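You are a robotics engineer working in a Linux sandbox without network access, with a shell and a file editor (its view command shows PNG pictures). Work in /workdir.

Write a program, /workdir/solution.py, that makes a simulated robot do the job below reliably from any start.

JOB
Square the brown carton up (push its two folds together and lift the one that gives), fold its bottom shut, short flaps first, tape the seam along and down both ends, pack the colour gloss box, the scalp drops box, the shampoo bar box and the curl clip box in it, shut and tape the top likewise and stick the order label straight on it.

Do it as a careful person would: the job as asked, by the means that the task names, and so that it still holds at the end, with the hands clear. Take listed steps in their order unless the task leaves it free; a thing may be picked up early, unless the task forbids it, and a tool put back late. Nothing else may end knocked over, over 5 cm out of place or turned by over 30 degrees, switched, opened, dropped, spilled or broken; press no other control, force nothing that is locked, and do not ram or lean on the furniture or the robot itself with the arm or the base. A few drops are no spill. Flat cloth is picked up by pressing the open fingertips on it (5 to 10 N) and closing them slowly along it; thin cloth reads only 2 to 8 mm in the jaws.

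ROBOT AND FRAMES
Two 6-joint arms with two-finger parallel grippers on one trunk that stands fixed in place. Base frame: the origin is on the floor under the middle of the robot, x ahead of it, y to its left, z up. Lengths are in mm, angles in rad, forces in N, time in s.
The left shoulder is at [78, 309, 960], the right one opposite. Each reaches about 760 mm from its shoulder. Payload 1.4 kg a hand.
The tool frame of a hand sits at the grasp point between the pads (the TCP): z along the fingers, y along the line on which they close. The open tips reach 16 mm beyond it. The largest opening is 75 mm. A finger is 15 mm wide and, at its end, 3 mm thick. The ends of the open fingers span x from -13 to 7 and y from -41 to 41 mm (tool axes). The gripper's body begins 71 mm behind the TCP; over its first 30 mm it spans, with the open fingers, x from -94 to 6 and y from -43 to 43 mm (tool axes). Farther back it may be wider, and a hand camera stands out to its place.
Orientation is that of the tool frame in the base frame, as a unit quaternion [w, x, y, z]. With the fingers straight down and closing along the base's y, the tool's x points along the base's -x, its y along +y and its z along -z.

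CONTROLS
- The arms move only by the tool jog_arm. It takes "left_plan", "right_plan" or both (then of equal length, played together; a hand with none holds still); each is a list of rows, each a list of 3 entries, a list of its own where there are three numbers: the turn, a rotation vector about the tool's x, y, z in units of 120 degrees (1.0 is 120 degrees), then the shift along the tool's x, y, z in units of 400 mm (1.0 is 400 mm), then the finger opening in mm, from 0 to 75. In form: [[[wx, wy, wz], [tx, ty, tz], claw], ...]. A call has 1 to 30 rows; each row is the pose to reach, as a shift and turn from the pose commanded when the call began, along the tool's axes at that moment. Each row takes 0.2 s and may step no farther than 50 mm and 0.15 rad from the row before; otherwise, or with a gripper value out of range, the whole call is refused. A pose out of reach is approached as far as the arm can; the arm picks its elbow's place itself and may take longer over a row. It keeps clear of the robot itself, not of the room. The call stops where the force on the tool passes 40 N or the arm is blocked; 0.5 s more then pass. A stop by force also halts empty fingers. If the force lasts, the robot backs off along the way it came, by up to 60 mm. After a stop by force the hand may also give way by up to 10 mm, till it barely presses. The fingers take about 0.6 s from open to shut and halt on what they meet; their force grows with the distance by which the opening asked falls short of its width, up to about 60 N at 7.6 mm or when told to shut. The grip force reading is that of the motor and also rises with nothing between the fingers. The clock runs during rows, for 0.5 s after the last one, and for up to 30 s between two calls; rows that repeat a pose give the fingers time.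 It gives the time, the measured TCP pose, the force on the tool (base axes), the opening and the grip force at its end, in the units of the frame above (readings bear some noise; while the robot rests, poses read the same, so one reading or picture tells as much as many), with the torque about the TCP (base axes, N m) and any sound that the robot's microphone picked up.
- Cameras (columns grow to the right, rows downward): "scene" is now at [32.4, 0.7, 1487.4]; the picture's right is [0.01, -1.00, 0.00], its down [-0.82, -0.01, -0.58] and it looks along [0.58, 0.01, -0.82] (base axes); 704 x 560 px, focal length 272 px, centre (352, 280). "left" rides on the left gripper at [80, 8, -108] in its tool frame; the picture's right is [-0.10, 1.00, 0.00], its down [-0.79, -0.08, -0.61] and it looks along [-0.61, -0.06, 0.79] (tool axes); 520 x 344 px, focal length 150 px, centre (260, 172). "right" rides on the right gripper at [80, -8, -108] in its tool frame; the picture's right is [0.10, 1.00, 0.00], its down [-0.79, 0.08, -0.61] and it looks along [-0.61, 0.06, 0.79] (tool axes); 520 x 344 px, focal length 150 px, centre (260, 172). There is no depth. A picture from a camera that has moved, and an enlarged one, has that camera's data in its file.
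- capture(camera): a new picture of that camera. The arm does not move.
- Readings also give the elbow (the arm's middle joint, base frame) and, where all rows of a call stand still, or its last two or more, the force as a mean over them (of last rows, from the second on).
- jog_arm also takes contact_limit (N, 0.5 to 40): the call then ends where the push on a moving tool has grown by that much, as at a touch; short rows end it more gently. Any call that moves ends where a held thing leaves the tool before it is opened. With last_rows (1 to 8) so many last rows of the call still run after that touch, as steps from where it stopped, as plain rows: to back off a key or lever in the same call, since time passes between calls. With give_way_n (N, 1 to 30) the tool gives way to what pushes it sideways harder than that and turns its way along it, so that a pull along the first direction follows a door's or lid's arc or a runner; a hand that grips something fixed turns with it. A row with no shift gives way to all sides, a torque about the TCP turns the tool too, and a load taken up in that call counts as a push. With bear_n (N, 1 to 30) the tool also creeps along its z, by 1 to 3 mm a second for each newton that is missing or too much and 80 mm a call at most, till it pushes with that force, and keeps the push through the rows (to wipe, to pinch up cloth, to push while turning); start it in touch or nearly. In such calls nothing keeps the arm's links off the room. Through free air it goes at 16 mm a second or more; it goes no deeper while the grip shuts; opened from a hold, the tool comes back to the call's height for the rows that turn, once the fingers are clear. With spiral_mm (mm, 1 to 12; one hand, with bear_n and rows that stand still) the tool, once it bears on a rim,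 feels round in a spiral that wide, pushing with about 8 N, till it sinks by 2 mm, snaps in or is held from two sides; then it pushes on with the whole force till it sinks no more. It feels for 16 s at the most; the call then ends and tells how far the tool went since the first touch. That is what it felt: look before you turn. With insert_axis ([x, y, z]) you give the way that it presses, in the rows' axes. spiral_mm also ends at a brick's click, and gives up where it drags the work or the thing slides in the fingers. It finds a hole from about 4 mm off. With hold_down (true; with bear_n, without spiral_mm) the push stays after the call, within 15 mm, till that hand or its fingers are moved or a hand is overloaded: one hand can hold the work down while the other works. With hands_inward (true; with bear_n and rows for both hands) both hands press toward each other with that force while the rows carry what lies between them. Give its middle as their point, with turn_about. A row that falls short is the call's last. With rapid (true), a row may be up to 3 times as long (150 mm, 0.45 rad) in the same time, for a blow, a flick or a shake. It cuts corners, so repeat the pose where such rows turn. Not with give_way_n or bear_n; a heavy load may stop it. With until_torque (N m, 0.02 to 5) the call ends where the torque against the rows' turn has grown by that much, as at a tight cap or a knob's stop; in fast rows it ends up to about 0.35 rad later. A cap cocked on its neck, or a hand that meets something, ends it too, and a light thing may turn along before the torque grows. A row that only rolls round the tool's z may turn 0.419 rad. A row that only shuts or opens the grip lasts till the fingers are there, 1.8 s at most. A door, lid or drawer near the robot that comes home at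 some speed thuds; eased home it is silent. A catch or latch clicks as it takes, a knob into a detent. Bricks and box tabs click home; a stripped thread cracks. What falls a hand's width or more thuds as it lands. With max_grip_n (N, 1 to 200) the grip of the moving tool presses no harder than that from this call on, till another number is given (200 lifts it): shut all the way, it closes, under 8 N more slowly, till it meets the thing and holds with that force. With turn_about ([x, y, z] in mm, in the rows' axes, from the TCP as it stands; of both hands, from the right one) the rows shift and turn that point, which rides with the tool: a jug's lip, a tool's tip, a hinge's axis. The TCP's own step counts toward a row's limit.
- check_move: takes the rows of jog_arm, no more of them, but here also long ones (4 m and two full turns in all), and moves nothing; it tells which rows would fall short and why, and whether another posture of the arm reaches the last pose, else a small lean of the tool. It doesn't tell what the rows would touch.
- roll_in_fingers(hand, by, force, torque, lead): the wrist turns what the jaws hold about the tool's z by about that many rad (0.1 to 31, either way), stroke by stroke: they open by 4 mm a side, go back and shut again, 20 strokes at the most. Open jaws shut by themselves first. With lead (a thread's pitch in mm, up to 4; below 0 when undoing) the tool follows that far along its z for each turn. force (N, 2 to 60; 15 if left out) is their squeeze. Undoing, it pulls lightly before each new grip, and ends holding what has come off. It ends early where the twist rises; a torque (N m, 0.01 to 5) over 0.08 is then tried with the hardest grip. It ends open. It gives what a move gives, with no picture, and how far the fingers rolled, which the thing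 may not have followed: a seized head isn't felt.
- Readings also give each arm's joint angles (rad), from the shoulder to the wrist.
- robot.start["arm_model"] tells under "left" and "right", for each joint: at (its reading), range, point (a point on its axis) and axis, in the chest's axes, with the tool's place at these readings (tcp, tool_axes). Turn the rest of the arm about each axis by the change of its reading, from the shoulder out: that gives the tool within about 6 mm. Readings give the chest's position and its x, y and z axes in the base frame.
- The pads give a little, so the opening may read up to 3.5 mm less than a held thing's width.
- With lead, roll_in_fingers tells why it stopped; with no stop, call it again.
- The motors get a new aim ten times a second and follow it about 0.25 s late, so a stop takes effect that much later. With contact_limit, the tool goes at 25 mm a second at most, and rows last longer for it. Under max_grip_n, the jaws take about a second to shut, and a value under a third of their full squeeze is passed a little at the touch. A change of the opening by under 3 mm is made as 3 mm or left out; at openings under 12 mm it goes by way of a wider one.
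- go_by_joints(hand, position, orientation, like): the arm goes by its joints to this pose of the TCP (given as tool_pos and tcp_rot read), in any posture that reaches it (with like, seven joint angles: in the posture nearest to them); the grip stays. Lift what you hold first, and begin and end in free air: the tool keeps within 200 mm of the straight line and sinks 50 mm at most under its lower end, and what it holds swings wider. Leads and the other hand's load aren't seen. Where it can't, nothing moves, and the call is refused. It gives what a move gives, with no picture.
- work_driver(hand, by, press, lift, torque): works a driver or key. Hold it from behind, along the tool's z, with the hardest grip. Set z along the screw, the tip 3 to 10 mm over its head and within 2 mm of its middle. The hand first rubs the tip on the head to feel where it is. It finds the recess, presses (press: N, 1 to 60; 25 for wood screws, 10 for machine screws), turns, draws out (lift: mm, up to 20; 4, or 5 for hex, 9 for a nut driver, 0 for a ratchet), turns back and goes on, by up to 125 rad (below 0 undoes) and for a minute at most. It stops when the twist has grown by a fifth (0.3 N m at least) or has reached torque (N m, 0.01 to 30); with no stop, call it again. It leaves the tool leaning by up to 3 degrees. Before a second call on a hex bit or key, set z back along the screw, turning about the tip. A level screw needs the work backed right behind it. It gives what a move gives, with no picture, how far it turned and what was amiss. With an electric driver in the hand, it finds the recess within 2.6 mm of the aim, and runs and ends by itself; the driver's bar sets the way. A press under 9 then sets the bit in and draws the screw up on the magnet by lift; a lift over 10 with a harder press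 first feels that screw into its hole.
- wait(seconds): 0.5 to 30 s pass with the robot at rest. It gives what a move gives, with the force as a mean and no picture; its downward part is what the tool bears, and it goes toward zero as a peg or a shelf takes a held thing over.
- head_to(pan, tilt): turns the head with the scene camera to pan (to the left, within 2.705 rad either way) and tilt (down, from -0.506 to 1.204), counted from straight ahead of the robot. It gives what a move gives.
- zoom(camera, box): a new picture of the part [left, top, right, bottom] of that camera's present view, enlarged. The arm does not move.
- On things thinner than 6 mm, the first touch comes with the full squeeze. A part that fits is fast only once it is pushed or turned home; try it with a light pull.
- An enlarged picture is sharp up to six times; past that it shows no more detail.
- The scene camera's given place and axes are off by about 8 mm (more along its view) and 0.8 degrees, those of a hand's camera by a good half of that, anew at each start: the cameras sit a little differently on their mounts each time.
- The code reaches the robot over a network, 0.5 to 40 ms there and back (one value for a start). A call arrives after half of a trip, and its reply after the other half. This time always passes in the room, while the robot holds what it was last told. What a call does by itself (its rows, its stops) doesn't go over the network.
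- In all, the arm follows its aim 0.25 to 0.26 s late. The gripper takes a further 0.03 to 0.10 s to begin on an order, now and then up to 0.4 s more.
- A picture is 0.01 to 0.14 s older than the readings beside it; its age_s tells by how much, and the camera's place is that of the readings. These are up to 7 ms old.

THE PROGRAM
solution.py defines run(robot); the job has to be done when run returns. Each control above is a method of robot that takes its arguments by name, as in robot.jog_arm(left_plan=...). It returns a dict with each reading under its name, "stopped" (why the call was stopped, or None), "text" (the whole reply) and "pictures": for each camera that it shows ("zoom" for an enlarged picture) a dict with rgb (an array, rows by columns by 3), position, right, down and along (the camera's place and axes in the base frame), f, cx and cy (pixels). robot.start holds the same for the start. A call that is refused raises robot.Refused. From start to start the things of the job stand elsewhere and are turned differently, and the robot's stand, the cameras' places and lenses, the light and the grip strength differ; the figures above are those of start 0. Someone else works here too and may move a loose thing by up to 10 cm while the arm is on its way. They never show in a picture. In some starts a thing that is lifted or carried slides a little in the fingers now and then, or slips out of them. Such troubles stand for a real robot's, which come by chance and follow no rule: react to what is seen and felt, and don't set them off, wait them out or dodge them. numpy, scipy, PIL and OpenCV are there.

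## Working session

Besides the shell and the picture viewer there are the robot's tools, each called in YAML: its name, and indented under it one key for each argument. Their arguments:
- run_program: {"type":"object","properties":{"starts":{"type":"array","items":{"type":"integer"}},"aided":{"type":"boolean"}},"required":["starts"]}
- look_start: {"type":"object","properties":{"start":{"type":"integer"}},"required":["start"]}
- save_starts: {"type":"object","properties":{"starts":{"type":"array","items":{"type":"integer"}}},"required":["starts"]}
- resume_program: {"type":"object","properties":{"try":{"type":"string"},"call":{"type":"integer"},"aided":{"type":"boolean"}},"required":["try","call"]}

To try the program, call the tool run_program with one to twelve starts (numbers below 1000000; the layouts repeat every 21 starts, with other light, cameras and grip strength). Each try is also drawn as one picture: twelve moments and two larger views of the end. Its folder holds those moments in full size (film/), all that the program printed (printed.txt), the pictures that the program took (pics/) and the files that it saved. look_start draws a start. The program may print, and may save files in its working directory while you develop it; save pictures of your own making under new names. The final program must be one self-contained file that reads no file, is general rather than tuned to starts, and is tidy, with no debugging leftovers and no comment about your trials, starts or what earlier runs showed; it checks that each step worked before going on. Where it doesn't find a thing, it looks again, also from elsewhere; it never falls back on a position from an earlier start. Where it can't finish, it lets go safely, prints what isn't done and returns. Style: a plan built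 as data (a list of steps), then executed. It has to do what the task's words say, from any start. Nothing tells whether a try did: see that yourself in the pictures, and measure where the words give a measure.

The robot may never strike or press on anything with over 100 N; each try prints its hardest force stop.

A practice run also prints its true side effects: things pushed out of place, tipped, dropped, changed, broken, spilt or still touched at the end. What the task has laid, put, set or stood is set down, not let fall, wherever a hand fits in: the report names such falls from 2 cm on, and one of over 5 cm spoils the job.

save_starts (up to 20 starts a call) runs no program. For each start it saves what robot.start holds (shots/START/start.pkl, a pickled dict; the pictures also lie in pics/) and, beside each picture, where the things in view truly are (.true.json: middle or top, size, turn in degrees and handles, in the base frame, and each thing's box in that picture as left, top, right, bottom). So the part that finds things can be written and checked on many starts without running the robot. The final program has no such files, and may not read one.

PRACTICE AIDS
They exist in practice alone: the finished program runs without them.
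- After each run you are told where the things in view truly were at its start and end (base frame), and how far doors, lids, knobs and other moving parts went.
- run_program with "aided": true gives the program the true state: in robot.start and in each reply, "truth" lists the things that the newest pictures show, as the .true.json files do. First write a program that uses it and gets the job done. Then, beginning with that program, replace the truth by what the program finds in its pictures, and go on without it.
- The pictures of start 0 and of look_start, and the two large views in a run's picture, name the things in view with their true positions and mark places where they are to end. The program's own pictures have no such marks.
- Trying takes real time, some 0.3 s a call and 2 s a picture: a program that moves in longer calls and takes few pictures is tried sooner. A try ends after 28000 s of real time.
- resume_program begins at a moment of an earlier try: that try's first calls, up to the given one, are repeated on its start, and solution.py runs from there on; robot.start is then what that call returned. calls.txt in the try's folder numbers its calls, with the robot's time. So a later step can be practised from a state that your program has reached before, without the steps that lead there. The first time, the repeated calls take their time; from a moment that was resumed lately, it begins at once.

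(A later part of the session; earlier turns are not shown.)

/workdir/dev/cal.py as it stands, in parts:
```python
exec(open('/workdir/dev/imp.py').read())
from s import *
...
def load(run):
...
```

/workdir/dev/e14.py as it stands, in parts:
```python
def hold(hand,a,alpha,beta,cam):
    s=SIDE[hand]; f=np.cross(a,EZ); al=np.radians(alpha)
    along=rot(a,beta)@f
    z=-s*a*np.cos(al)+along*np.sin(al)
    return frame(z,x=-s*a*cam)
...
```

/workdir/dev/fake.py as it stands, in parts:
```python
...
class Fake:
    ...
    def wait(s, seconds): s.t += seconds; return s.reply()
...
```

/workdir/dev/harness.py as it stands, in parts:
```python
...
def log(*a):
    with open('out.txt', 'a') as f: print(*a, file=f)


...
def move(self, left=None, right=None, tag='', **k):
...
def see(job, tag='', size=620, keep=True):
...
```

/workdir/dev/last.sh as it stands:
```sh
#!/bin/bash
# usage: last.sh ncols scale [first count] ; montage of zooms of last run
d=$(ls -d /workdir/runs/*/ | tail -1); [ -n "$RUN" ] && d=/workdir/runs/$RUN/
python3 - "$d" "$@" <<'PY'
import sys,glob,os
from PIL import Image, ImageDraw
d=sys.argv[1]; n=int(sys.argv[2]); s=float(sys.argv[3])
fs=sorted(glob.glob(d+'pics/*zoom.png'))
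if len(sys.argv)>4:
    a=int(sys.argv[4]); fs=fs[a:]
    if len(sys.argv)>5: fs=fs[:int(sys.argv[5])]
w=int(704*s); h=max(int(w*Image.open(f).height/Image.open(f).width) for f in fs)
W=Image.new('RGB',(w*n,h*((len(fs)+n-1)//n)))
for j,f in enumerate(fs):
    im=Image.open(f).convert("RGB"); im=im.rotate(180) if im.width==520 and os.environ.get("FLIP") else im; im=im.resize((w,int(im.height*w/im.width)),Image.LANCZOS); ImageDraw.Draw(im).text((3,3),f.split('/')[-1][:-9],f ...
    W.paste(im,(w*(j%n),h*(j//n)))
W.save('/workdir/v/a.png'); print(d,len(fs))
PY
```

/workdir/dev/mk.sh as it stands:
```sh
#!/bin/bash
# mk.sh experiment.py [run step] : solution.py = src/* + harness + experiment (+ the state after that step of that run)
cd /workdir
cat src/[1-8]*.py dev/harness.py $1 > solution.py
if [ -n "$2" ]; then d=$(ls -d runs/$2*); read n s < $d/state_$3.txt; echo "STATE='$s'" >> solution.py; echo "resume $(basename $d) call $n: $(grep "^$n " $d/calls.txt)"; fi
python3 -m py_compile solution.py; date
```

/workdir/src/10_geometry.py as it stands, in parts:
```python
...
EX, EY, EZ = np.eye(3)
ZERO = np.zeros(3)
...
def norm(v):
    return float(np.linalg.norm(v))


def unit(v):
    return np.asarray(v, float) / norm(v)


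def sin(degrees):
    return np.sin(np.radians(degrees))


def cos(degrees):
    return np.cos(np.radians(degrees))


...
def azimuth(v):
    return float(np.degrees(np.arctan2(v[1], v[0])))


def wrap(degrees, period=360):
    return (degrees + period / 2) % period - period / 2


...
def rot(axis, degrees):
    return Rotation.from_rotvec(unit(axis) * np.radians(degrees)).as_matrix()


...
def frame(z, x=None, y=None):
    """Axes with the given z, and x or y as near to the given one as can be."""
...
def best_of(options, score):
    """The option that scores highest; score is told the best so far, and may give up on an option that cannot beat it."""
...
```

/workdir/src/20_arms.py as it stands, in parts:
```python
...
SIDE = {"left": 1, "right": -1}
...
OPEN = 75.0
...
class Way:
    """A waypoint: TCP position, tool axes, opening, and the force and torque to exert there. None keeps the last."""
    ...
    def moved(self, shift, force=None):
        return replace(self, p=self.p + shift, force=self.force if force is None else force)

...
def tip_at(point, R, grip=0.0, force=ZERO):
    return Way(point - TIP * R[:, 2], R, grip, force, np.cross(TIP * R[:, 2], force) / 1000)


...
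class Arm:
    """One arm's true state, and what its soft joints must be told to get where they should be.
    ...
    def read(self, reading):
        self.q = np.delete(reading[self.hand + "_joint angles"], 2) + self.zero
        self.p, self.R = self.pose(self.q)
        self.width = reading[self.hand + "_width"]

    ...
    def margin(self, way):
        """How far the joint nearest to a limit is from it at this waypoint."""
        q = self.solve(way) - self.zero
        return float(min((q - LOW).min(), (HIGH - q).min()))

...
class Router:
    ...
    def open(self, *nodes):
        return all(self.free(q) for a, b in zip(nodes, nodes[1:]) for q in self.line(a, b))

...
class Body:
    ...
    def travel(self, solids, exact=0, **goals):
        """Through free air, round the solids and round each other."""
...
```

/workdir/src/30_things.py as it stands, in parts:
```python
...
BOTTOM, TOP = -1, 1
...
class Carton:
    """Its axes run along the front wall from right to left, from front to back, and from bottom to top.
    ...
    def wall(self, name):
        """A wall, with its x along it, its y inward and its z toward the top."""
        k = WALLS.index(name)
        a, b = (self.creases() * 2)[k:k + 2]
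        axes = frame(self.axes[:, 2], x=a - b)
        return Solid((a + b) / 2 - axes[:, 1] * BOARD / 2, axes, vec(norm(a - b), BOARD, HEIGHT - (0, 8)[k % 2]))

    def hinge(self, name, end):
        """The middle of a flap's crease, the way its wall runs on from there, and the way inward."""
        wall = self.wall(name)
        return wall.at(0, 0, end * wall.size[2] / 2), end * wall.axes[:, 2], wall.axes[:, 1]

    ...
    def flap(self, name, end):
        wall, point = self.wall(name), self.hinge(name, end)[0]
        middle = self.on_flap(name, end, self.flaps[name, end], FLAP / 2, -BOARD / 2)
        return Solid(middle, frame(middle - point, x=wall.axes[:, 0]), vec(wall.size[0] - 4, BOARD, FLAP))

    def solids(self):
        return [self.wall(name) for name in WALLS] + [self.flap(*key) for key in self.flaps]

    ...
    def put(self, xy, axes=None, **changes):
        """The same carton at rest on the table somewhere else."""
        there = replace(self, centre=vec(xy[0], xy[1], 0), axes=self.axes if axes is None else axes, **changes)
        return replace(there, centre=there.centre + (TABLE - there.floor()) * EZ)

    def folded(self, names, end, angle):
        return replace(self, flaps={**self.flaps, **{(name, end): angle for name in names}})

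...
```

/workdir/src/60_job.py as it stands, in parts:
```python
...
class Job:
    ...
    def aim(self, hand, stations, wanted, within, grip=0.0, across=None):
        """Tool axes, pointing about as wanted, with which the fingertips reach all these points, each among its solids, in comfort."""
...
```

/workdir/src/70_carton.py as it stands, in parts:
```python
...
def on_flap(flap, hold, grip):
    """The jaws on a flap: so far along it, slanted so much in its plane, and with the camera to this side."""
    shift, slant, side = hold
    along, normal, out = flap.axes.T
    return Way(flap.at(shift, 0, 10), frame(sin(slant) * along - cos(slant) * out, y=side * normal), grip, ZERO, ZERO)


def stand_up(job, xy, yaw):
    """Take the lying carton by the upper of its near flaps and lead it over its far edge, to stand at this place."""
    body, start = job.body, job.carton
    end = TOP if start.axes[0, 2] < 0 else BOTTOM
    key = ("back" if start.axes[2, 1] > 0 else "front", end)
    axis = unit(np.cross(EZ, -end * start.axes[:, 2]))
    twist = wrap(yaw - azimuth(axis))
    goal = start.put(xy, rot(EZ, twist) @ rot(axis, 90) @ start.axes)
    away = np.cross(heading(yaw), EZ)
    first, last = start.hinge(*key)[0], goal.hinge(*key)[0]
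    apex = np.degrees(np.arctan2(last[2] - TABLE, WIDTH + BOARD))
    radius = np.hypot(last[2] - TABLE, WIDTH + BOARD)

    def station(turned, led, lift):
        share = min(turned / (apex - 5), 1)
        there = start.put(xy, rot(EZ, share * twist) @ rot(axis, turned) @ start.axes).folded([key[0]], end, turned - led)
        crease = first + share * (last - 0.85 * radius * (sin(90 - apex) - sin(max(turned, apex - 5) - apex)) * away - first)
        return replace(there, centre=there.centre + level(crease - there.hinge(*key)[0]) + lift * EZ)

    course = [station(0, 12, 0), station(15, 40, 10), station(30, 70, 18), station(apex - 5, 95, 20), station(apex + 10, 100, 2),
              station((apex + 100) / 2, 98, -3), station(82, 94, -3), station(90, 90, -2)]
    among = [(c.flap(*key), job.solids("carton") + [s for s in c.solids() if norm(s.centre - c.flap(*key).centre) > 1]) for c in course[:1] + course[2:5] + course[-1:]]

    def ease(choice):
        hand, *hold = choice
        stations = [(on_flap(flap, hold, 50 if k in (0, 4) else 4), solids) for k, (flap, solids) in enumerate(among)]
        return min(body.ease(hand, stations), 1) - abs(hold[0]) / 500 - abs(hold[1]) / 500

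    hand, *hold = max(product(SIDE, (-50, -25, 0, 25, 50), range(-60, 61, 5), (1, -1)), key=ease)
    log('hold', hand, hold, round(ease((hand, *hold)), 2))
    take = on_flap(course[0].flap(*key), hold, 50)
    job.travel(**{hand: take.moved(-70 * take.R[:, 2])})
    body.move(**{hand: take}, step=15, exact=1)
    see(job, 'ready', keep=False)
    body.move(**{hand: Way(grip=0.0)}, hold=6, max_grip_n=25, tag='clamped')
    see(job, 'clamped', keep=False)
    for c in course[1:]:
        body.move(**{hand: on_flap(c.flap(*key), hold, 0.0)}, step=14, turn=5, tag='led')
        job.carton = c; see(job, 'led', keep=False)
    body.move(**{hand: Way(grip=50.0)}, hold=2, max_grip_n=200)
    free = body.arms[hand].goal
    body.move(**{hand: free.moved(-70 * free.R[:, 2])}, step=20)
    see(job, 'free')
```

```bash
cd /workdir && cat runs/036_start12/out.txt; ls runs/036_start12 runs/036_start12/film; dev/last.sh 2 0.9; python3 - <<'E'
import json
for l in list(open('/workdir/runs/036_start12/truth.jsonl'))[-1:]:
    d=json.loads(l)
    for t in d['truth']: print(t)
E
```

```text
aim left 0.78 [0.05, -0.51, -0.86] [-0.1, 0.85, -0.51]
aim right 0.64 [0.07, 0.03, -1.0] [0.21, -0.98, -0.01]
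  fold #71 t=125.7 l tip=[431.2 -44.4 948.2] e=[ 4.2 22.  -4.3] re=[3.2 0.4 1.9] w=0.0
  fold #71 t=125.7 r tip=[ 476.4 -246.   958.2] e=[  5.2 -13.6   5.3] re=[-2.2 -1.3 -1.3] w=0.0
  SEE folding #72 c=[ 449.5 -149.   864. ] psi=105.0 up=[0. 0.] ang=79.0 bb=-3 fb=-0 lb=13 lt=-0 rb=27 rt=-0 err=0.3
  fold #73 t=128.3 l tip=[438.4 -46.1 923.1] e=[ 5.  44.  10.5] re=[6.2 0.7 3.4] w=0.0
  fold #73 t=128.3 r tip=[ 470.7 -242.   932.9] e=[  5.7 -32.9  19.5] re=[-6.6 -2.  -2.5] w=0.0
  SEE folding #74 c=[ 447.  -153.4  864. ] psi=104.7 up=[-0. -0.] ang=76.7 bb=-11 bt=0 fb=-2 lb=18 lt=-0 rb=47 rt=-0 err=0.4
  fold #75 t=130.4 l tip=[441.8 -41.  905.4] e=[ 9.5 43.  24. ] re=[ 5.1 -0.7  4.3] w=0.0
  fold #75 t=130.4 r tip=[ 476.6 -253.1  919.5] e=[  9.3 -37.   37.2] re=[-8.8 -4.1 -2.3] w=0.0
  SEE folding #76 c=[ 447.5 -153.2  864. ] psi=104.6 up=[ 0. -0.] ang=76.7 bb=-13 bt=1 fb=-2 lb=21 lt=-0 rb=51 rt=-0 err=0.6
  !! reach  left -0.26
  SEE let go #79 c=[ 454.6 -181.7  864. ] psi=102.4 up=[-0. -0.] ang=84.0 bb=-1 fb=-2 lb=8 lt=0 rb=27 rt=-0 err=0.7
== short done #79 t=137.1 cpu=0.6
  SEE later #81 c=[ 454.6 -181.7  864. ] psi=102.4 up=[-0. -0.] ang=84.0 bb=-1 fb=-2 lb=8 lt=0 rb=27 rt=-0 err=0.7
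== look done #81 t=142.8 cpu=0.0
runs/036_start12:
calls.txt
film
film.png
out.txt
pics
printed.txt
solution.py
state_look.txt
state_short.txt
truth.jsonl

runs/036_start12/film:
00_0s.png
01_22s.png
02_30s.png
03_43s.png
04_55s.png
05_68s.png
06_78s.png
07_95s.png
08_107s.png
09_121s.png
10_128s.png
11_143s.png
/workdir/runs/036_start12/ 6
{'name': 'brown carton', 'centre': [378.0, -191.0, 864.0], 'size': [220.0, 96.0, 4.0], 'yaw': -78.0, 'tilt': 90, 'foot_top_z': [816.0, 912.0]}
{'name': 'colour gloss box', 'centre': [359.0, 245.0, 758.0], 'size': [36.0, 125.0, 36.0], 'yaw': 14.0, 'tilt': 0, 'foot_top_z': [740.0, 776.0]}
{'name': 'brown carton inside', 'top': [453.0, -174.0, 906.0], 'size': [208.0, 138.0], 'yaw': -78.0}
{'name': 'scalp drops box', 'centre': [491.0, 96.0, 758.0], 'size': [36.0, 100.0, 36.0], 'yaw': 84.0, 'tilt': 0, 'foot_top_z': [740.0, 776.0]}
{'name': 'shampoo bar box', 'centre': [310.0, 81.0, 755.0], 'size': [50.0, 70.0, 30.0], 'yaw': -53.0, 'tilt': 0, 'foot_top_z': [740.0, 770.0]}
{'name': 'curl clip box', 'centre': [533.0, 201.0, 752.0], 'size': [45.0, 65.0, 25.0], 'yaw': -28.0, 'tilt': 0, 'foot_top_z': [740.0, 765.0]}
{'name': 'order label', 'centre': [590.0, 80.0, 815.0], 'size': [76.0, 114.0, 0.0], 'yaw': -90.0, 'tilt': 0, 'foot_top_z': [814.0, 816.0]}
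{'name': 'brown carton left bottom flap', 'centre': [432.0, -78.0, 946.0], 'handles': [[456.0, -80.0, 975.0]], 'moves': 'turns', 'axis': [0.99, 0.11, 0.0], 'pivot': [431.0, -72.0, 908.0], 'now': 8.5, 'shut_open': [90.0, 0.0]}
{'name': 'brown carton right bottom flap', 'centre': [476.0, -274.0, 942.0], 'handles': [[451.0, -263.0, 969.0]], 'moves': 'turns', 'axis': [-0.99, -0.11, 0.0], 'pivot': [478.0, -291.0, 908.0], 'now': 27.1, 'shut_open': [90.0, 0.0]}
{'name': 'brown carton back bottom flap', 'centre': [532.0, -173.0, 950.0], 'handles': [[540.0, -207.0, 980.0]], 'moves': 'turns', 'axis': [0.21, -0.98, 0.0], 'pivot': [531.0, -173.0, 912.0], 'now': -1.4, 'shut_open': [90.0, 0.0]}
{'name': 'brown carton front bottom flap', 'centre': [377.0, -191.0, 950.0], 'handles': [[369.0, -156.0, 980.0]], 'moves': 'turns', 'axis': [-0.21, 0.98, 0.0], 'pivot': [378.0, -191.0, 912.0], 'now': -1.5, 'shut_open': [90.0, 0.0]}
{'name': 'brown carton left wall', 'centre': [431.0, -72.0, 864.0], 'moves': 'turns', 'axis': [0.0, 0.0, 1.0], 'pivot': [506.0, -66.0, 864.0], 'now': 84.0, 'shut_open': [90.0, 0.0]}
{'name': 'brown carton right wall', 'centre': [479.0, -291.0, 864.0], 'moves': 'turns', 'axis': [0.0, 0.0, 1.0], 'pivot': [404.0, -298.0, 864.0], 'now': 84.0, 'shut_open': [90.0, 0.0]}
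{'name': 'brown carton back wall', 'centre': [531.0, -173.0, 864.0], 'moves': 'turns', 'axis': [0.0, 0.0, 1.0], 'pivot': [553.0, -281.0, 864.0], 'now': 96.0, 'shut_open': [90.0, 0.0]}
{'name': 'brown carton left top flap', 'centre': [431.0, -72.0, 782.0], 'handles': [[431.0, -72.0, 752.0]], 'moves': 'turns', 'axis': [-0.99, -0.11, 0.0], 'pivot': [431.0, -72.0, 820.0], 'now': 0.0, 'shut_open': [90.0, 0.0]}
{'name': 'brown carton right top flap', 'centre': [478.0, -291.0, 782.0], 'handles': [[478.0, -291.0, 752.0]], 'moves': 'turns', 'axis': [0.99, 0.11, 0.0], 'pivot': [478.0, -291.0, 820.0], 'now': -0.0, 'shut_open': [90.0, 0.0]}
```

View /workdir/v/a.png

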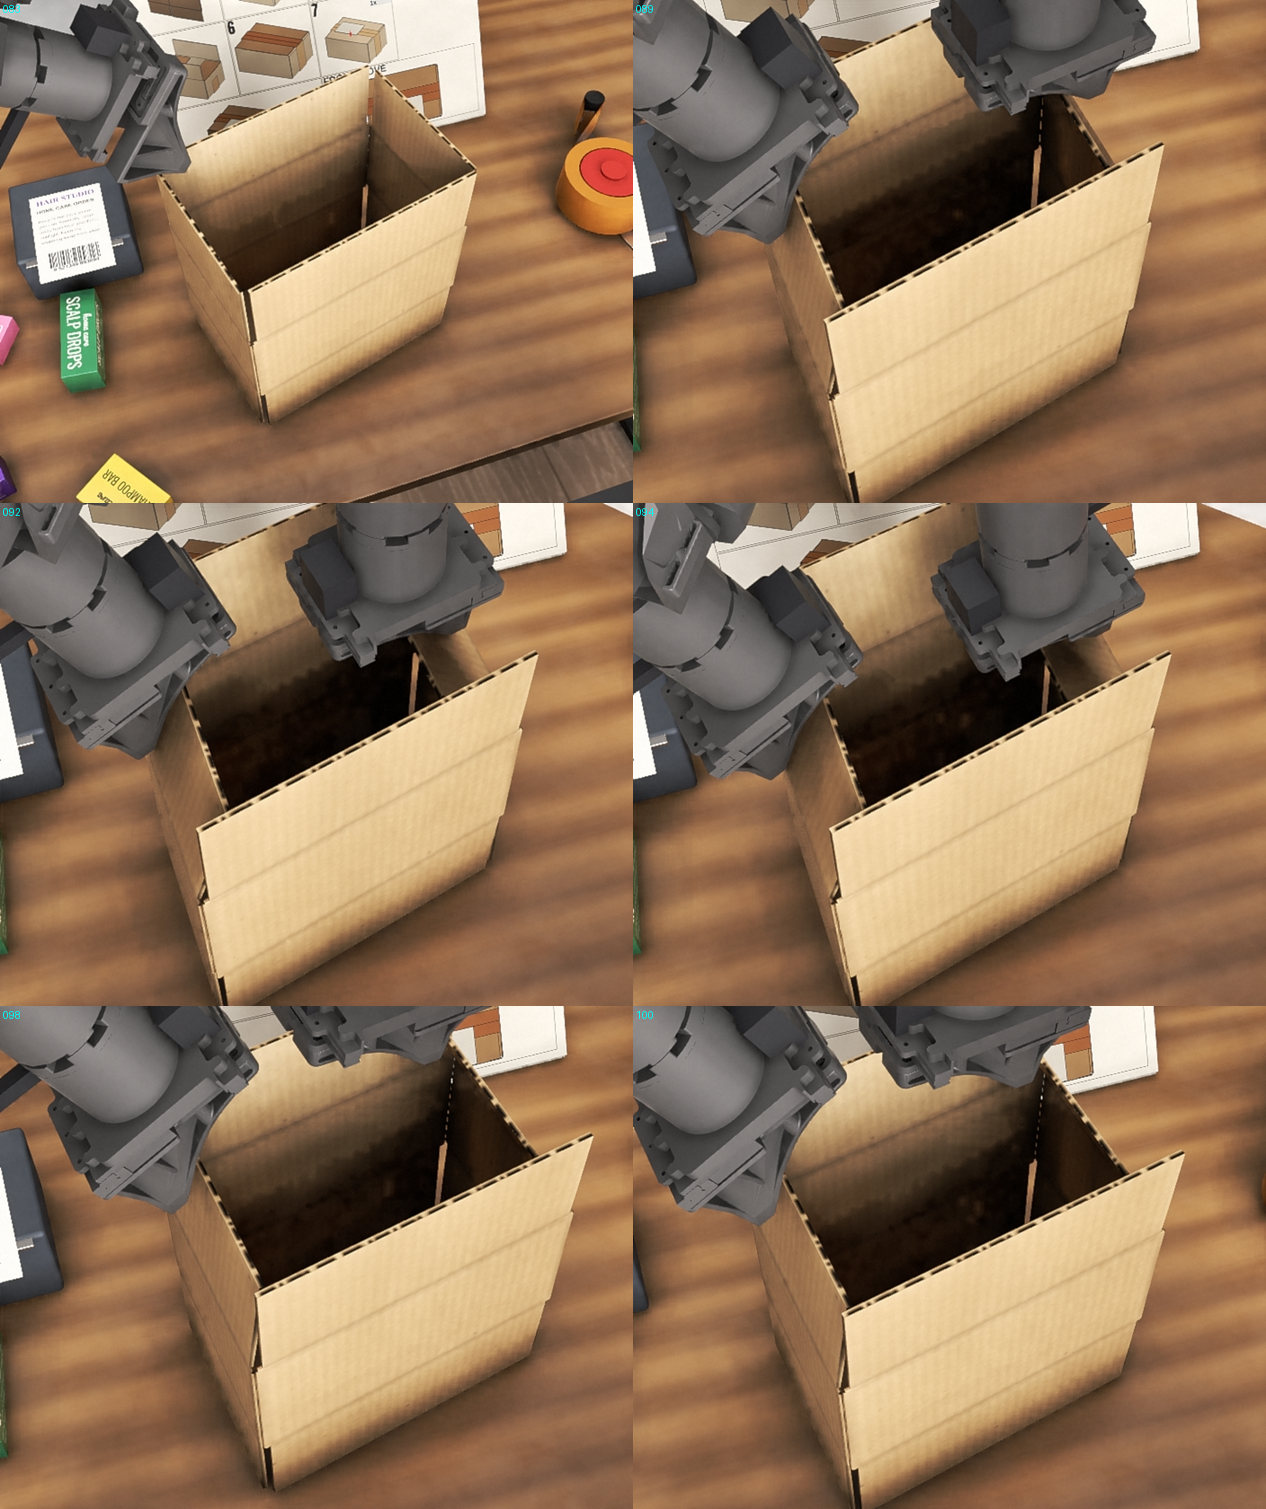

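```bash
cd /workdir
cat > src/72_flaps.py <<'E'
def pressing(carton, name, end, angle, R, push, radius=60, grip=OPEN):
    """Both fingertips on a flap's outer face at this angle; a push under 0 is a gap of so many mm."""
    point = carton.on_flap(name, end, angle, radius, 3 + max(-push, 0))
    normal = unit(point - carton.on_flap(name, end, angle, radius, 100))
    return tip_at(point, R, grip, max(push, 0) * normal)


def fold_pair(job, names, end, angle, seconds, force):
    """Fold two facing flaps at once, one with each hand, so that their pushes balance."""
    body, carton = job.body, job.carton
    names = dict(zip(SIDE, sorted(names, key=lambda name: -carton.wall(name).centre[1])))
    R = {}
    for hand, name in names.items():
        inward = carton.hinge(name, end)[2]
        options = [frame(sin(lean) * inward - cos(lean) * EZ, x=-inward) for lean in range(25, 50, 5)]
        def ease(axes, high):
            return body.ease(hand, [(pressing(carton, name, end, a, axes, -8), job.solids("carton") + carton.folded(names.values(), end, a).solids())
                                    for a in (20, 60, 90, angle)], high)
        log(hand, [round(ease(o, -9), 2) for o in options])
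        R[hand] = options[3]

    def both(angles, push):
        return {h: [pressing(carton, names[h], end, a, R[h], push(a)) for a in angles] for h in names}

    job.travel(exact=1, **{h: pressing(carton, names[h], end, 0, R[h], -18) for h in names})
    for angles in ((0, 10), (20, 30), (45, 60), (75, 90), (105, angle)):
        body.move(**both(angles, lambda a: force * min(a / 25, 1)), step=8, hold=1, tag='fold')
        see(job, f'folding {angles}', 420, keep=False)
    body.wait(seconds)
    for angles in ((110, 100), (90, 75), (60, 45)):
        body.move(**both(angles, lambda a: 0), step=8, hold=1, tag='back')
        see(job, f'back {angles}', 420, keep=False)
E
cat > dev/x4.py <<'E'
def look(job):
    job.body.wait(10); see(job,'later',420)
STEPS=[('turn1',None),('short',fold_pair,('left','right'),BOTTOM,120,3,4.5),('look',look)]
E
dev/mk.sh dev/x4.py 035 turn1 && python3 dev/fake.py | head -8
```

```text
resume 035_start12 call 67: 67 114.8 s zoom
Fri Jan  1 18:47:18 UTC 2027
failed in short
left [-0.56, 0.92, np.float64(0.94), np.float64(0.95), np.float64(0.95)]
right [-0.18, -0.34, -0.53, -0.75, -1.0]
  !! reach  right -0.35
Traceback (most recent call last):
  File "solution.py", line 939, in run
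    step(job, *args)
    ~~~~^^^^^^^^^^^^
```

```bash
cd /workdir && cat dev/layouts.py | head -40; cat dev/imp.py; cat > v/r1.py <<'E'
exec(open('dev/imp.py').read())
from s import *
import pickle
st=pickle.load(open('shots/12/start.pkl','rb'))
arms={h:Arm(h,st) for h in SIDE}
base=Carton(ZERO,np.column_stack([EY,EX,-EZ]))
for xy in ((450,-150),(450,-50),(520,-200),(400,-250)):
  for psi in (75,90,105,120):
    c=base.put(xy,rot(EZ,psi-90)@base.axes)
    out=[]
    for names in (('left','right'),):
      for hand,name in zip(SIDE,names):
        inward=c.hinge(name,BOTTOM)[2]
        for s in (1,-1):
          out.append(' '.join('%5.2f'%min(arms[hand].margin(pressing(c,name,BOTTOM,a,frame(sin(l)*inward-cos(l)*EZ,x=-s*inward),-8)) for a in (0,60,120)) for l in (15,30,45)))
    print(xy,psi,' | '.join(out))
print('long')
for xy in ((450,-150),(450,-50),(520,-200),(400,-250)):
  for psi in (90,105,120,135,150,180):
    c=base.put(xy,rot(EZ,psi-90)@base.axes)
    out=[]
    for names in (('front','back'),):
      for hand,name in zip(SIDE,names):
        inward=c.hinge(name,BOTTOM)[2]
        for s in (1,-1):
          out.append(' '.join('%5.2f'%min(arms[hand].margin(pressing(c,name,BOTTOM,a,frame(sin(l)*inward-cos(l)*EZ,x=-s*inward),-8)) for a in (0,60,90)) for l in (0,20,40)))
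    print(xy,psi,' | '.join(out))
E
python3 v/r1.py
```

```text
import json,glob,numpy as np,cv2
W=np.full((4*300,5*330,3),255,np.uint8)
for k in range(20):
    T={}
    for f in glob.glob(f'/workdir/shots/{k}/pics/*.true.json'):
        d=json.load(open(f))
        for t in (d if isinstance(d,list) else d['things']): T[t['name']]=t
    ox,oy=(k%5)*330,(k//5)*300
    def px(p): return (int(ox+(420-p[1])*0.27),int(oy+290-(p[0]-100)*0.3))
    def poly(c,yaw,pts,col):
        a=np.radians(yaw); R=np.array([[np.cos(a),-np.sin(a)],[np.sin(a),np.cos(a)]])
        cv2.polylines(W,[np.array([px(np.array(c[:2])+R@p) for p in pts])],True,col,1,cv2.LINE_AA)
    def rect(x0,x1,y0,y1): return [(x0,y0),(x1,y0),(x1,y1),(x0,y1)]
    for n,t in T.items():
        if 'size' not in t or 'centre' not in t: continue
        s=t['size']
        if n=='brown carton': poly(t['centre'],t['yaw'],rect(-110,260,-124,124),(0,100,200)); poly(t['centre'],t['yaw'],rect(-110,260,-48,48),(0,100,200))
        elif n=='red tape gun':
            poly(t['centre'],t['yaw'],rect(-153,-25,-28,-6),(0,0,255)); poly(t['centre'],t['yaw'],[(36+53.5*np.cos(a),9+53.5*np.sin(a)) for a in np.arange(0,6.3,.4)],(0,0,255)); poly(t['centre'],t['yaw'],rect(90,153,-62,-20),(0,0,255))
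        elif n=='order label': poly(t['centre'],t['yaw'],rect(-60,60,-33,85),(0,0,0))
        elif n!='label feeder': poly(t['centre'],t['yaw'],rect(-s[0]/2,s[0]/2,-s[1]/2,s[1]/2),(200,0,0))
    for y in (300,-300): cv2.circle(W,px((100,y)),4,(0,0,0),-1)
    for x in (300,500,700): cv2.line(W,px((x,400)),px((x,380)),(0,0,0)); 
    cv2.putText(W,str(k),(ox+5,oy+20),0,0.6,(0,0,0)); cv2.rectangle(W,(ox,oy),(ox+330,oy+300),(180,180,180))
cv2.imwrite('/workdir/v/lay.png',W)
import sys,types
M=types.ModuleType('s'); sys.modules['s']=M; exec(compile(open('/workdir/solution.py').read(),'solution.py','exec'),M.__dict__)
(450, -150) 75 -0.75 -0.46 -0.17 | -0.37 -0.13  0.16 |  0.22  0.30  0.33 |  0.18  0.28  0.35
(450, -150) 90 -0.58 -0.13  0.62 | -0.20 -0.18 -0.22 |  0.08  0.05 -0.04 |  0.10  0.08  0.01
(450, -150) 105 -0.44  0.44  0.95 | -0.51 -0.51 -0.56 | -0.10 -0.28 -0.65 | -0.16 -0.35 -0.59
(450, -150) 120 -0.37  0.58  1.11 | -0.84 -0.84 -0.87 | -0.45 -0.57 -0.73 | -0.41 -0.58 -0.75
(450, -50) 75 -0.27 -0.25 -0.06 | -0.13 -0.00  0.05 |  0.27  0.46  0.64 | -0.10 -0.05 -0.04
(450, -50) 90 -0.03  0.29  0.50 | -0.01  0.03  0.03 |  0.12  0.21  0.26 |  0.19  0.27  0.32
(450, -50) 105  0.17  0.54  0.86 | -0.33 -0.31 -0.35 | -0.10 -0.14 -0.25 | -0.07 -0.10 -0.19
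(450, -50) 120  0.26  0.70  1.08 | -0.67 -0.66 -0.70 | -0.39 -0.47 -0.61 | -0.37 -0.49 -0.61
(520, -200) 75 -1.54 -1.25 -0.95 | -1.16 -0.89 -0.67 |  0.03  0.09  0.10 |  0.10  0.15  0.15
(520, -200) 90 -1.36 -0.91 -0.44 | -0.78 -0.35 -0.23 | -0.36 -0.41 -0.51 | -0.35 -0.40 -0.49
(520, -200) 105 -1.22 -0.64  0.00 | -0.50 -0.51 -0.56 | -0.40 -0.60 -0.80 | -0.61 -0.77 -0.92
(520, -200) 120 -1.13 -0.49  0.54 | -0.81 -0.82 -0.85 | -0.71 -1.02 -1.31 | -1.06 -1.32 -1.53
(400, -250) 75 -1.10 -0.70 -0.28 | -0.58 -0.20 -0.12 |  0.18  0.12  0.00 |  0.19  0.14  0.06
(400, -250) 90 -0.95 -0.41  0.50 | -0.40 -0.41 -0.46 |  0.07 -0.07 -0.26 |  0.06 -0.06 -0.21
(400, -250) 105 -0.85 -0.22  0.81 | -0.72 -0.73 -0.77 | -0.05 -0.29 -0.60 | -0.12 -0.36 -0.72
(400, -250) 120 -0.81 -0.15  0.91 | -1.05 -1.05 -1.05 | -0.20 -0.69 -0.86 | -0.48 -0.61 -0.75
long
(450, -150) 90 -1.25 -0.74 -0.20 | -0.75 -0.22 -0.08 | -0.75 -0.81 -1.44 | -0.79 -1.42 -1.88
(450, -150) 105 -1.22 -0.90 -0.62 | -0.91 -0.60 -0.40 | -0.99 -1.00 -1.51 | -0.84 -1.50 -1.98
(450, -150) 120 -1.19 -1.17 -1.17 | -1.15 -1.13 -1.13 | -0.94 -0.97 -1.50 | -0.84 -1.49 -1.97
(450, -150) 135 -1.29 -1.49 -1.70 | -1.47 -1.63 -1.80 | -0.70 -0.79 -1.41 | -0.77 -1.39 -1.85
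(450, -150) 150 -1.40 -1.78 -2.16 | -1.76 -2.10 -2.39 | -0.47 -0.67 -1.24 | -0.65 -1.20 -1.63
(450, -150) 180 -1.57 -2.25 -2.85 | -2.22 -2.81 -3.27 | -0.07 -0.52 -0.73 | -0.32 -0.60 -0.89
(450, -50) 90 -0.61  0.04  0.59 | -0.27 -0.20 -0.20 | -0.56 -1.13 -1.74 | -1.11 -1.71 -2.16
(450, -50) 105 -0.58 -0.21  0.21 | -0.34  0.10  0.15 | -0.80 -1.23 -1.88 | -1.21 -1.86 -2.35
(450, -50) 120 -0.56 -0.40 -0.32 | -0.39 -0.28 -0.30 | -1.04 -1.28 -1.94 | -1.26 -1.93 -2.43
(450, -50) 135 -0.60 -0.71 -0.85 | -0.69 -0.78 -0.89 | -0.89 -1.26 -1.91 | -1.24 -1.90 -2.39
(450, -50) 150 -0.71 -1.01 -1.32 | -0.99 -1.25 -1.49 | -0.65 -1.17 -1.80 | -1.15 -1.77 -2.24
(450, -50) 180 -0.89 -1.51 -2.05 | -1.48 -2.01 -2.43 | -0.31 -0.84 -1.32 | -0.81 -1.26 -1.63
(520, -200) 90 -2.03 -1.48 -0.90 | -1.50 -0.94 -0.42 | -0.89 -1.32 -1.99 | -1.30 -1.97 -2.46
(520, -200) 105 -2.00 -1.65 -1.29 | -1.65 -1.30 -1.01 | -1.04 -1.34 -2.01 | -1.33 -2.00 -2.50
(520, -200) 120 -1.97 -1.88 -1.84 | -1.87 -1.80 -1.76 | -0.80 -1.30 -1.95 | -1.28 -1.93 -2.42
(520, -200) 135 -2.05 -2.21 -2.39 | -2.19 -2.33 -2.47 | -0.56 -1.20 -1.81 | -1.17 -1.78 -2.23
(520, -200) 150 -2.16 -2.52 -2.88 | -2.49 -2.81 -3.09 | -0.42 -1.03 -1.57 | -1.01 -1.53 -1.94
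(520, -200) 180 -2.33 -3.01 -3.61 | -2.98 -3.57 -4.03 | -0.32 -0.56 -0.88 | -0.54 -0.81 -1.05
(400, -250) 90 -1.70 -1.30 -0.88 | -1.31 -0.90 -0.54 | -0.95 -0.98 -1.01 | -0.33 -0.80 -1.26
(400, -250) 105 -1.68 -1.49 -1.39 | -1.48 -1.36 -1.28 | -0.98 -1.00 -1.02 | -0.33 -0.81 -1.26
(400, -250) 120 -1.72 -1.82 -1.95 | -1.80 -1.89 -1.99 | -0.75 -0.81 -0.90 | -0.33 -0.73 -1.17
(400, -250) 135 -1.82 -2.13 -2.45 | -2.11 -2.38 -2.63 | -0.51 -0.62 -0.88 | -0.24 -0.57 -0.98
(400, -250) 150 -1.92 -2.41 -2.88 | -2.39 -2.82 -3.18 | -0.28 -0.42 -0.85 | -0.09 -0.54 -0.74
(400, -250) 180 -2.08 -2.82 -3.47 | -2.80 -3.44 -3.94 |  0.14 -0.09 -0.40 |  0.08 -0.14 -0.42
```

```bash
cd /workdir && python3 - <<'E'
import re
s=open('src/70_carton.py').read()
a=s.index('def stand_up')
s=s[:a]+'''def stand_up(job, xy, yaw):
    """Take the lying carton by the upper of its near flaps and turn it up, to stand at this place."""
    body, start = job.body, job.carton
    end = TOP if start.axes[0, 2] < 0 else BOTTOM
    key = ("back" if start.axes[2, 1] > 0 else "front", end)
    axis = unit(np.cross(EZ, -end * start.axes[:, 2]))
    twist = wrap(yaw - azimuth(axis))

    def station(turned, share, lift):
        there = start.put(start.centre[:2] + share * (xy - start.centre[:2]), rot(EZ, share * twist) @ rot(axis, turned) @ start.axes)
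        return replace(there, centre=there.centre + lift * EZ)

    course = [station(0, 0, 0), station(12, 0.1, 10), station(30, 0.4, 14), station(55, 0.8, 14), station(78, 1, 12), station(90, 1, -3)]
    among = [(c.flap(*key), job.solids("carton") + [s for s in c.solids() if norm(s.centre - c.flap(*key).centre) > 1]) for c in course]

    def ease(choice, high):
        hand, *hold = choice
        stations = [(on_flap(flap, hold, 50 if k in (0, 5) else 4), solids) for k, (flap, solids) in enumerate(among)]
        cost = abs(hold[0]) / 500 + abs(hold[1]) / 500
        return min(body.ease(hand, stations, high + cost), 1) - cost

    (hand, *hold), comfort = best_of(product(SIDE, (0, -25, 25, -50, 50), range(-60, 61, 5), (1, -1)), ease)
    log('hold', hand, hold, round(comfort, 2))
    take = on_flap(course[0].flap(*key), hold, 50)
    job.travel(**{hand: take.moved(-70 * take.R[:, 2])})
    body.move(**{hand: take}, step=15, exact=1)
    body.move(**{hand: Way(grip=0.0)}, hold=9, max_grip_n=25, tag='clamped')
    body.move(**{hand: [on_flap(c.flap(*key), hold, 0.0) for c in course[1:-1]]}, step=14, turn=5, tag='led')
    body.move(**{hand: on_flap(course[-1].flap(*key), hold, 0.0)}, step=8, turn=4, exact=1, tag='set')
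    body.move(**{hand: Way(grip=50.0)}, hold=2, max_grip_n=200)
    free = body.arms[hand].goal
    body.move(**{hand: free.moved(-55 * free.R[:, 2])}, step=20)
    job.carton = station(90, 1, 0)
    see(job, 'free')
'''
open('src/70_carton.py','w').write(s)
s=open('src/72_flaps.py').read()
s=s.replace('''x=-inward) for lean in range(25, 50, 5)]''','''x=-side * inward) for side in (1, -1) for lean in range(25, 50, 5)]''').replace("R[hand] = options[3]","R[hand] = best_of(options, ease)[0]").replace("round(ease(o, -9), 2)","round(float(ease(o, -9)), 2)")
open('src/72_flaps.py','w').write(s)
E
cat > dev/x4.py <<'E'
def look(job):
    job.body.wait(10); see(job,'later',420)
STEPS=[('park',None),('turn1',stand_up,(440,-120),85),('short',fold_pair,('left','right'),BOTTOM,120,3,4.5),('look',look)]
E
dev/mk.sh dev/x4.py 035 park && python3 dev/fake.py | head -18; python3 dev/layouts.py
```

```text
resume 035_start12 call 43: 43 87.5 s jog_arm
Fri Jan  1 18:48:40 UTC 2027
failed in turn1
hold left [-50, 60, 1] -0.6
  no route left [(16, 13), (1, -2)] 2 1 [1.21, 0.71, 1.89, -0.11, 1.86, -0.6] [0.66, 0.79, 2.61, -1.84, 0.95, -1.57]
  !! reach  left -0.22
Traceback (most recent call last):
  File "solution.py", line 928, in run
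    step(job, *args)
    ~~~~^^^^^^^^^^^^
  File "solution.py", line 746, in stand_up
    job.travel(**{hand: take.moved(-70 * take.R[:, 2])})
    ~~~~~~~~~~^^^^^^^^^^^^^^^^^^^^^^^^^^^^^^^^^^^^^^^^^^
  File "solution.py", line 606, in travel
    self.body.travel(self.solids(*without), exact, **goals)
    ~~~~~~~~~~~~~~~~^^^^^^^^^^^^^^^^^^^^^^^^^^^^^^^^^^^^^^^
  File "solution.py", line 503, in travel
    self.follow({h: paths[h]}, goals, exact)
    ~~~~~~~~~~~^^^^^^^^^^^^^^^^^^^^^^^^^^^^^
  File "solution.py", line 482, in follow
```

View /workdir/v/lay.png

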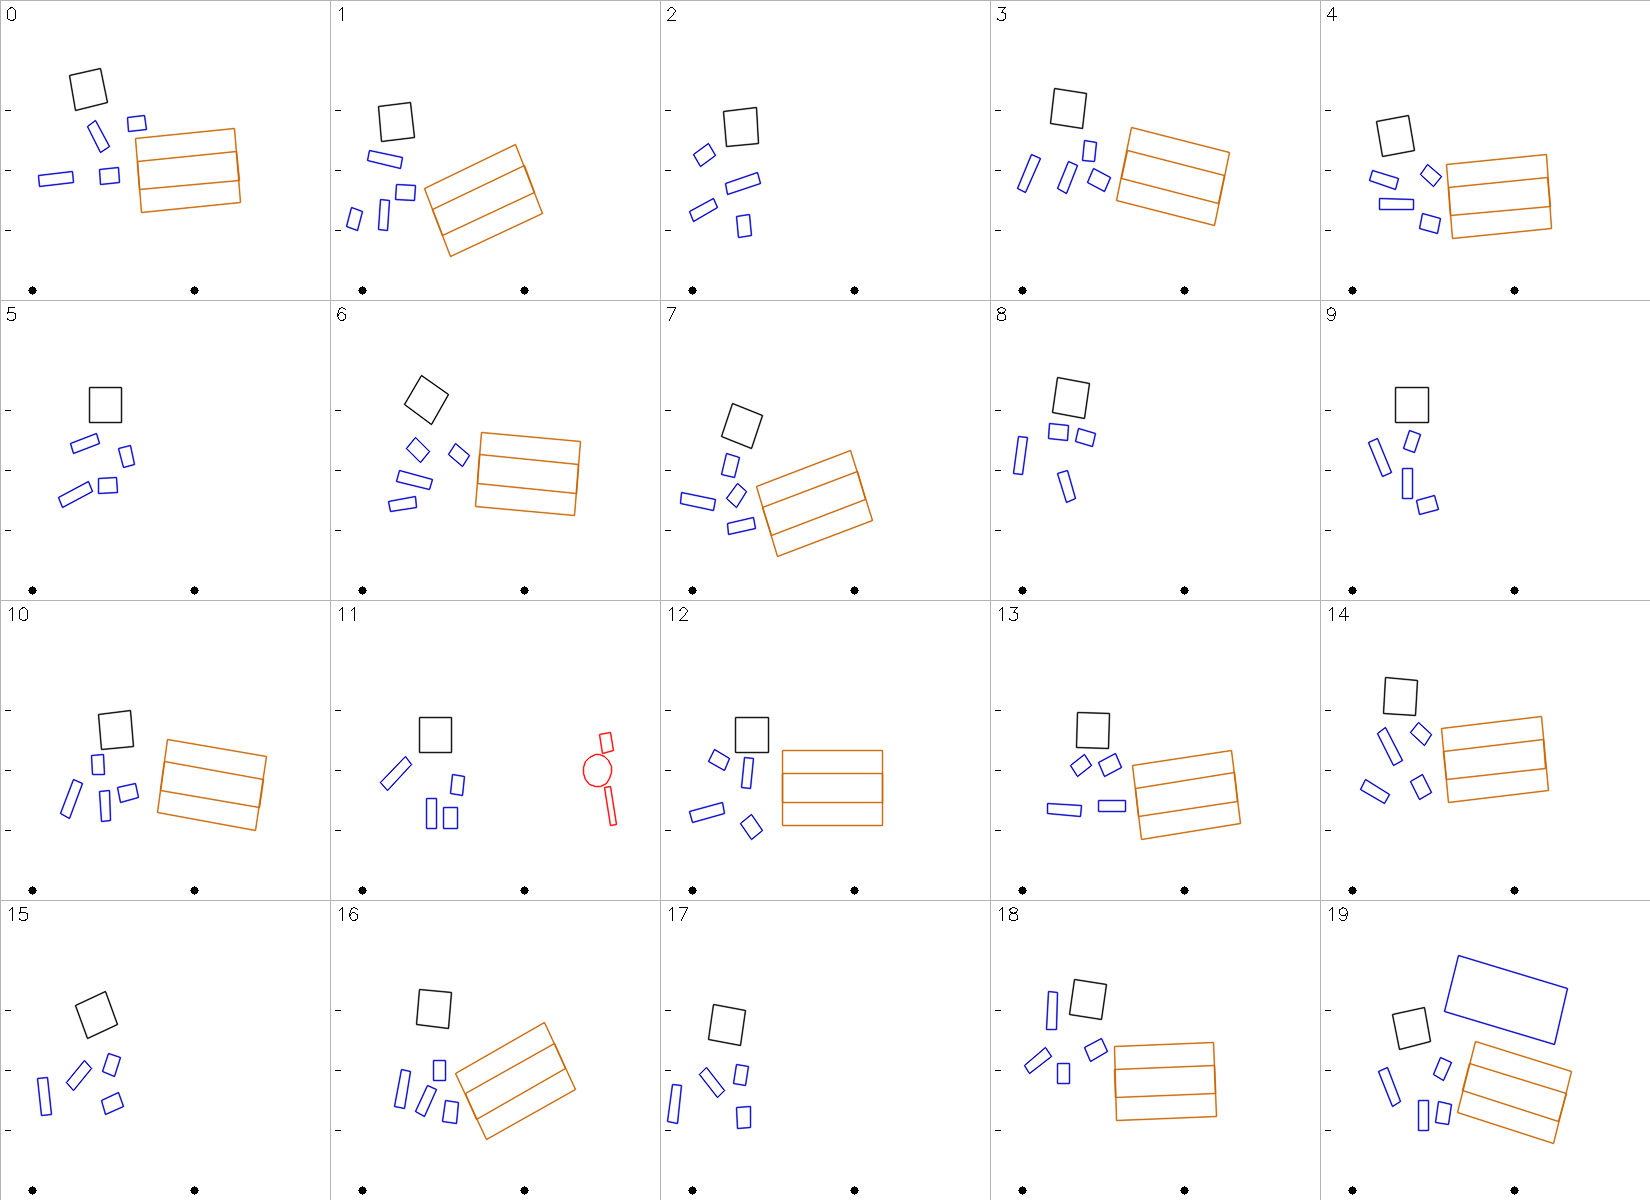

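```bash
cd /workdir && cat > src/72_flaps.py <<'E'
def pressing(carton, name, end, angle, R, push, radius=63, grip=0.0):
    """The fingertips on a flap's outer face at this angle; a push under 0 is a gap of so many mm."""
    point = carton.on_flap(name, end, angle, radius, 3 + max(-push, 0))
    normal = unit(point - carton.on_flap(name, end, angle, radius, 100))
    return tip_at(point, R, grip, max(push, 0) * normal)


def fold_pair(job, names, end, angle, seconds, force):
    """Fold two facing flaps at once, one with each hand, so that their pushes balance."""
    body, carton = job.body, job.carton
    names = dict(zip(SIDE, sorted(names, key=lambda name: -carton.wall(name).centre[1])))
    R = {}
    for hand, name in names.items():
        stations = [(carton.on_flap(name, end, a, 63, 3), job.solids("carton") + carton.folded(names.values(), end, a).solids()) for a in (0, 45, 90, angle)]
        R[hand] = job.aim(hand, stations, 0.5 * carton.hinge(name, end)[2] - EZ, 36)

    def both(angles, push):
        return {h: [pressing(carton, names[h], end, a, R[h], push(a)) for a in angles] for h in names}

    job.travel(exact=1, **{h: pressing(carton, names[h], end, 0, R[h], -22) for h in names})
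    body.move(**both([0], lambda a: -9), exact=2, tag='near')
    for angles in ((0, 10), (20, 30), (45, 60), (75, 90), (105, angle)):
        body.move(**both(angles, lambda a: force * min(a / 25, 1)), step=8, hold=1, tag='fold')
        see(job, f'folding {angles}', 420, keep=False)
    body.wait(seconds)
    for angles in ((110, 100), (90, 75), (60, 45)):
        body.move(**both(angles, lambda a: 0), step=8, hold=1, tag='back')
        see(job, f'back {angles}', 420, keep=False)
E
cat > dev/x4.py <<'E'
def look(job):
    job.body.wait(10); see(job,'later',420)
STEPS=[('turn1',None),('short',fold_pair,('left','right'),BOTTOM,120,3,4.5),('look',look)]
E
dev/mk.sh dev/x4.py 035 turn1 && python3 dev/fake.py | head -8
```

```text
resume 035_start12 call 67: 67 114.8 s zoom
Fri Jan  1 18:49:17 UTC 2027
aim left 0.67 [0.18, -0.6, -0.78] [-0.07, 0.79, -0.61]
aim right 0.5 [0.06, 0.07, -1.0] [0.21, -0.98, -0.05]
  near #70 t=8.3 l tip=[416.6 -28.2 971. ] e=[ 0. -0.  0.] re=[-0. -0.  0.] w=0.0
  near #70 t=8.3 r tip=[ 481.  -270.8  970.9] e=[ 0.  0. -0.] re=[ 0.  0. -0.] w=0.0
  fold #71 t=9.8 l tip=[421.6 -47.6 970.9] e=[ 0. -0.  0.] re=[ 0. -0. -0.] w=0.0
  fold #71 t=9.8 r tip=[ 476.  -251.4  970.8] e=[-0.  0.  0.] re=[ 0.  0. -0.] w=0.0
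  fold #72 t=11.3 l tip=[427. -68. 965.] e=[ 0.  0. -0.] re=[ 0. -0.  0.] w=0.0
  fold #72 t=11.3 r tip=[ 470.7 -231.   964.9] e=[-0. -0.  0.] re=[ 0. -0. -0.] w=0.0
```

resume_program:
  try: "035_start12"
  call: 67
  aided: true

```text
start 12: the program ran to its end; ended at 155 s after 24 calls; force stops 0; side effects: none; picture: runs/037_start12/film.png
truly, at the start (base frame, mm): brown carton middle [440.0, -145.0, 742.0], turned -90.0 degrees; colour gloss box middle [359.0, 245.0, 758.0], turned 14.0 degrees; brown carton inside top [398.0, -145.0, 818.0], turned -90.0 degrees; scalp drops box middle [491.0, 96.0, 758.0], turned 84.0 degrees; shampoo bar box middle [310.0, 81.0, 755.0], turned -53.0 degrees; curl clip box middle [533.0, 201.0, 752.0], turned -28.0 degrees; order label middle [590.0, 80.0, 815.0], turned -90.0 degrees; brown carton left bottom flap middle [358.0, -110.0, 748.0], turned to 0.0 degrees (shut 90.0, open 0.0); brown carton front bottom flap middle [354.0, -145.0, 742.0], turned to 0.0 degrees (shut 90.0, open 0.0); brown carton left wall middle [440.0, -110.0, 748.0], turned to 2.0 degrees (shut 90.0, open 0.0); brown carton back bottom flap middle [354.0, -295.0, 751.0], turned to 0.0 degrees (shut 90.0, open 0.0); brown carton left top flap middle [522.0, -110.0, 748.0], turned to 0.0 degrees (shut 90.0, open 0.0); brown carton front top flap middle [526.0, -145.0, 742.0], turned to 0.0 degrees (shut 90.0, open 0.0); brown carton back wall middle [440.0, -295.0, 751.0], turned to 178.0 degrees (shut 90.0, open 0.0); brown carton back top flap middle [526.0, -295.0, 751.0], turned to 0.0 degrees (shut 90.0, open 0.0); label feeder middle [616.0, 80.0, 777.0], turned -90.0 degrees
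truly, at the end (base frame, mm): brown carton middle [375.0, -169.0, 864.0], turned -75.0 degrees; colour gloss box middle [359.0, 245.0, 758.0], turned 14.0 degrees; brown carton inside top [449.0, -149.0, 906.0], turned -75.0 degrees; scalp drops box middle [491.0, 96.0, 758.0], turned 84.0 degrees; shampoo bar box middle [310.0, 81.0, 755.0], turned -53.0 degrees; curl clip box middle [533.0, 201.0, 752.0], turned -28.0 degrees; order label middle [590.0, 80.0, 815.0], turned -90.0 degrees; brown carton left bottom flap middle [430.0, -79.0, 916.0], turned to 78.1 degrees (shut 90.0, open 0.0); brown carton right bottom flap middle [471.0, -223.0, 917.0], turned to 77.1 degrees (shut 90.0, open 0.0); brown carton front bottom flap middle [375.0, -169.0, 950.0], turned to -0.0 degrees (shut 90.0, open 0.0); brown carton left wall middle [421.0, -43.0, 864.0], turned to 88.2 degrees (shut 90.0, open 0.0); brown carton back bottom flap middle [525.0, -133.0, 950.0], turned to -0.8 degrees (shut 90.0, open 0.0); brown carton right wall middle [479.0, -259.0, 864.0], turned to 88.2 degrees (shut 90.0, open 0.0); brown carton back wall middle [525.0, -133.0, 864.0], turned to 91.8 degrees (shut 90.0, open 0.0); brown carton left top flap middle [421.0, -43.0, 782.0], turned to -0.0 degrees (shut 90.0, open 0.0); brown carton right top flap middle [479.0, -259.0, 782.0], turned to -0.0 degrees (shut 90.0, open 0.0)
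truly, parts that move: brown carton left bottom flap turns from 90 (shut) to 0 (open) degrees: 0 at the start, 0 to 134.9 on the way, 78.1 at the end; brown carton front bottom flap turns from 90 (shut) to 0 (open) degrees: 0 at the start, 0 to 0 on the way, -0 at the end; brown carton left wall turns from 90 (shut) to 0 (open) degrees: 2 at the start, 2 to 89.7 on the way, 88.2 at the end; brown carton back bottom flap turns from 90 (shut) to 0 (open) degrees: 0 at the start, -0.8 to 0 on the way, -0.8 at the end; brown carton left top flap turns from 90 (shut) to 0 (open) degrees: 0 at the start, 0 to 0 on the way, -0 at the end; brown carton front top flap turns from 90 (shut) to 0 (open) degrees: 0 at the start, 0 to 0 on the way, 0 at the end; brown carton back wall turns from 90 (shut) to 0 (open) degrees: 178 at the start, 90.3 to 178 on the way, 91.8 at the end; brown carton back top flap turns from 90 (shut) to 0 (open) degrees: 0 at the start, 0 to 0.1 on the way, 0.1 at the end
```

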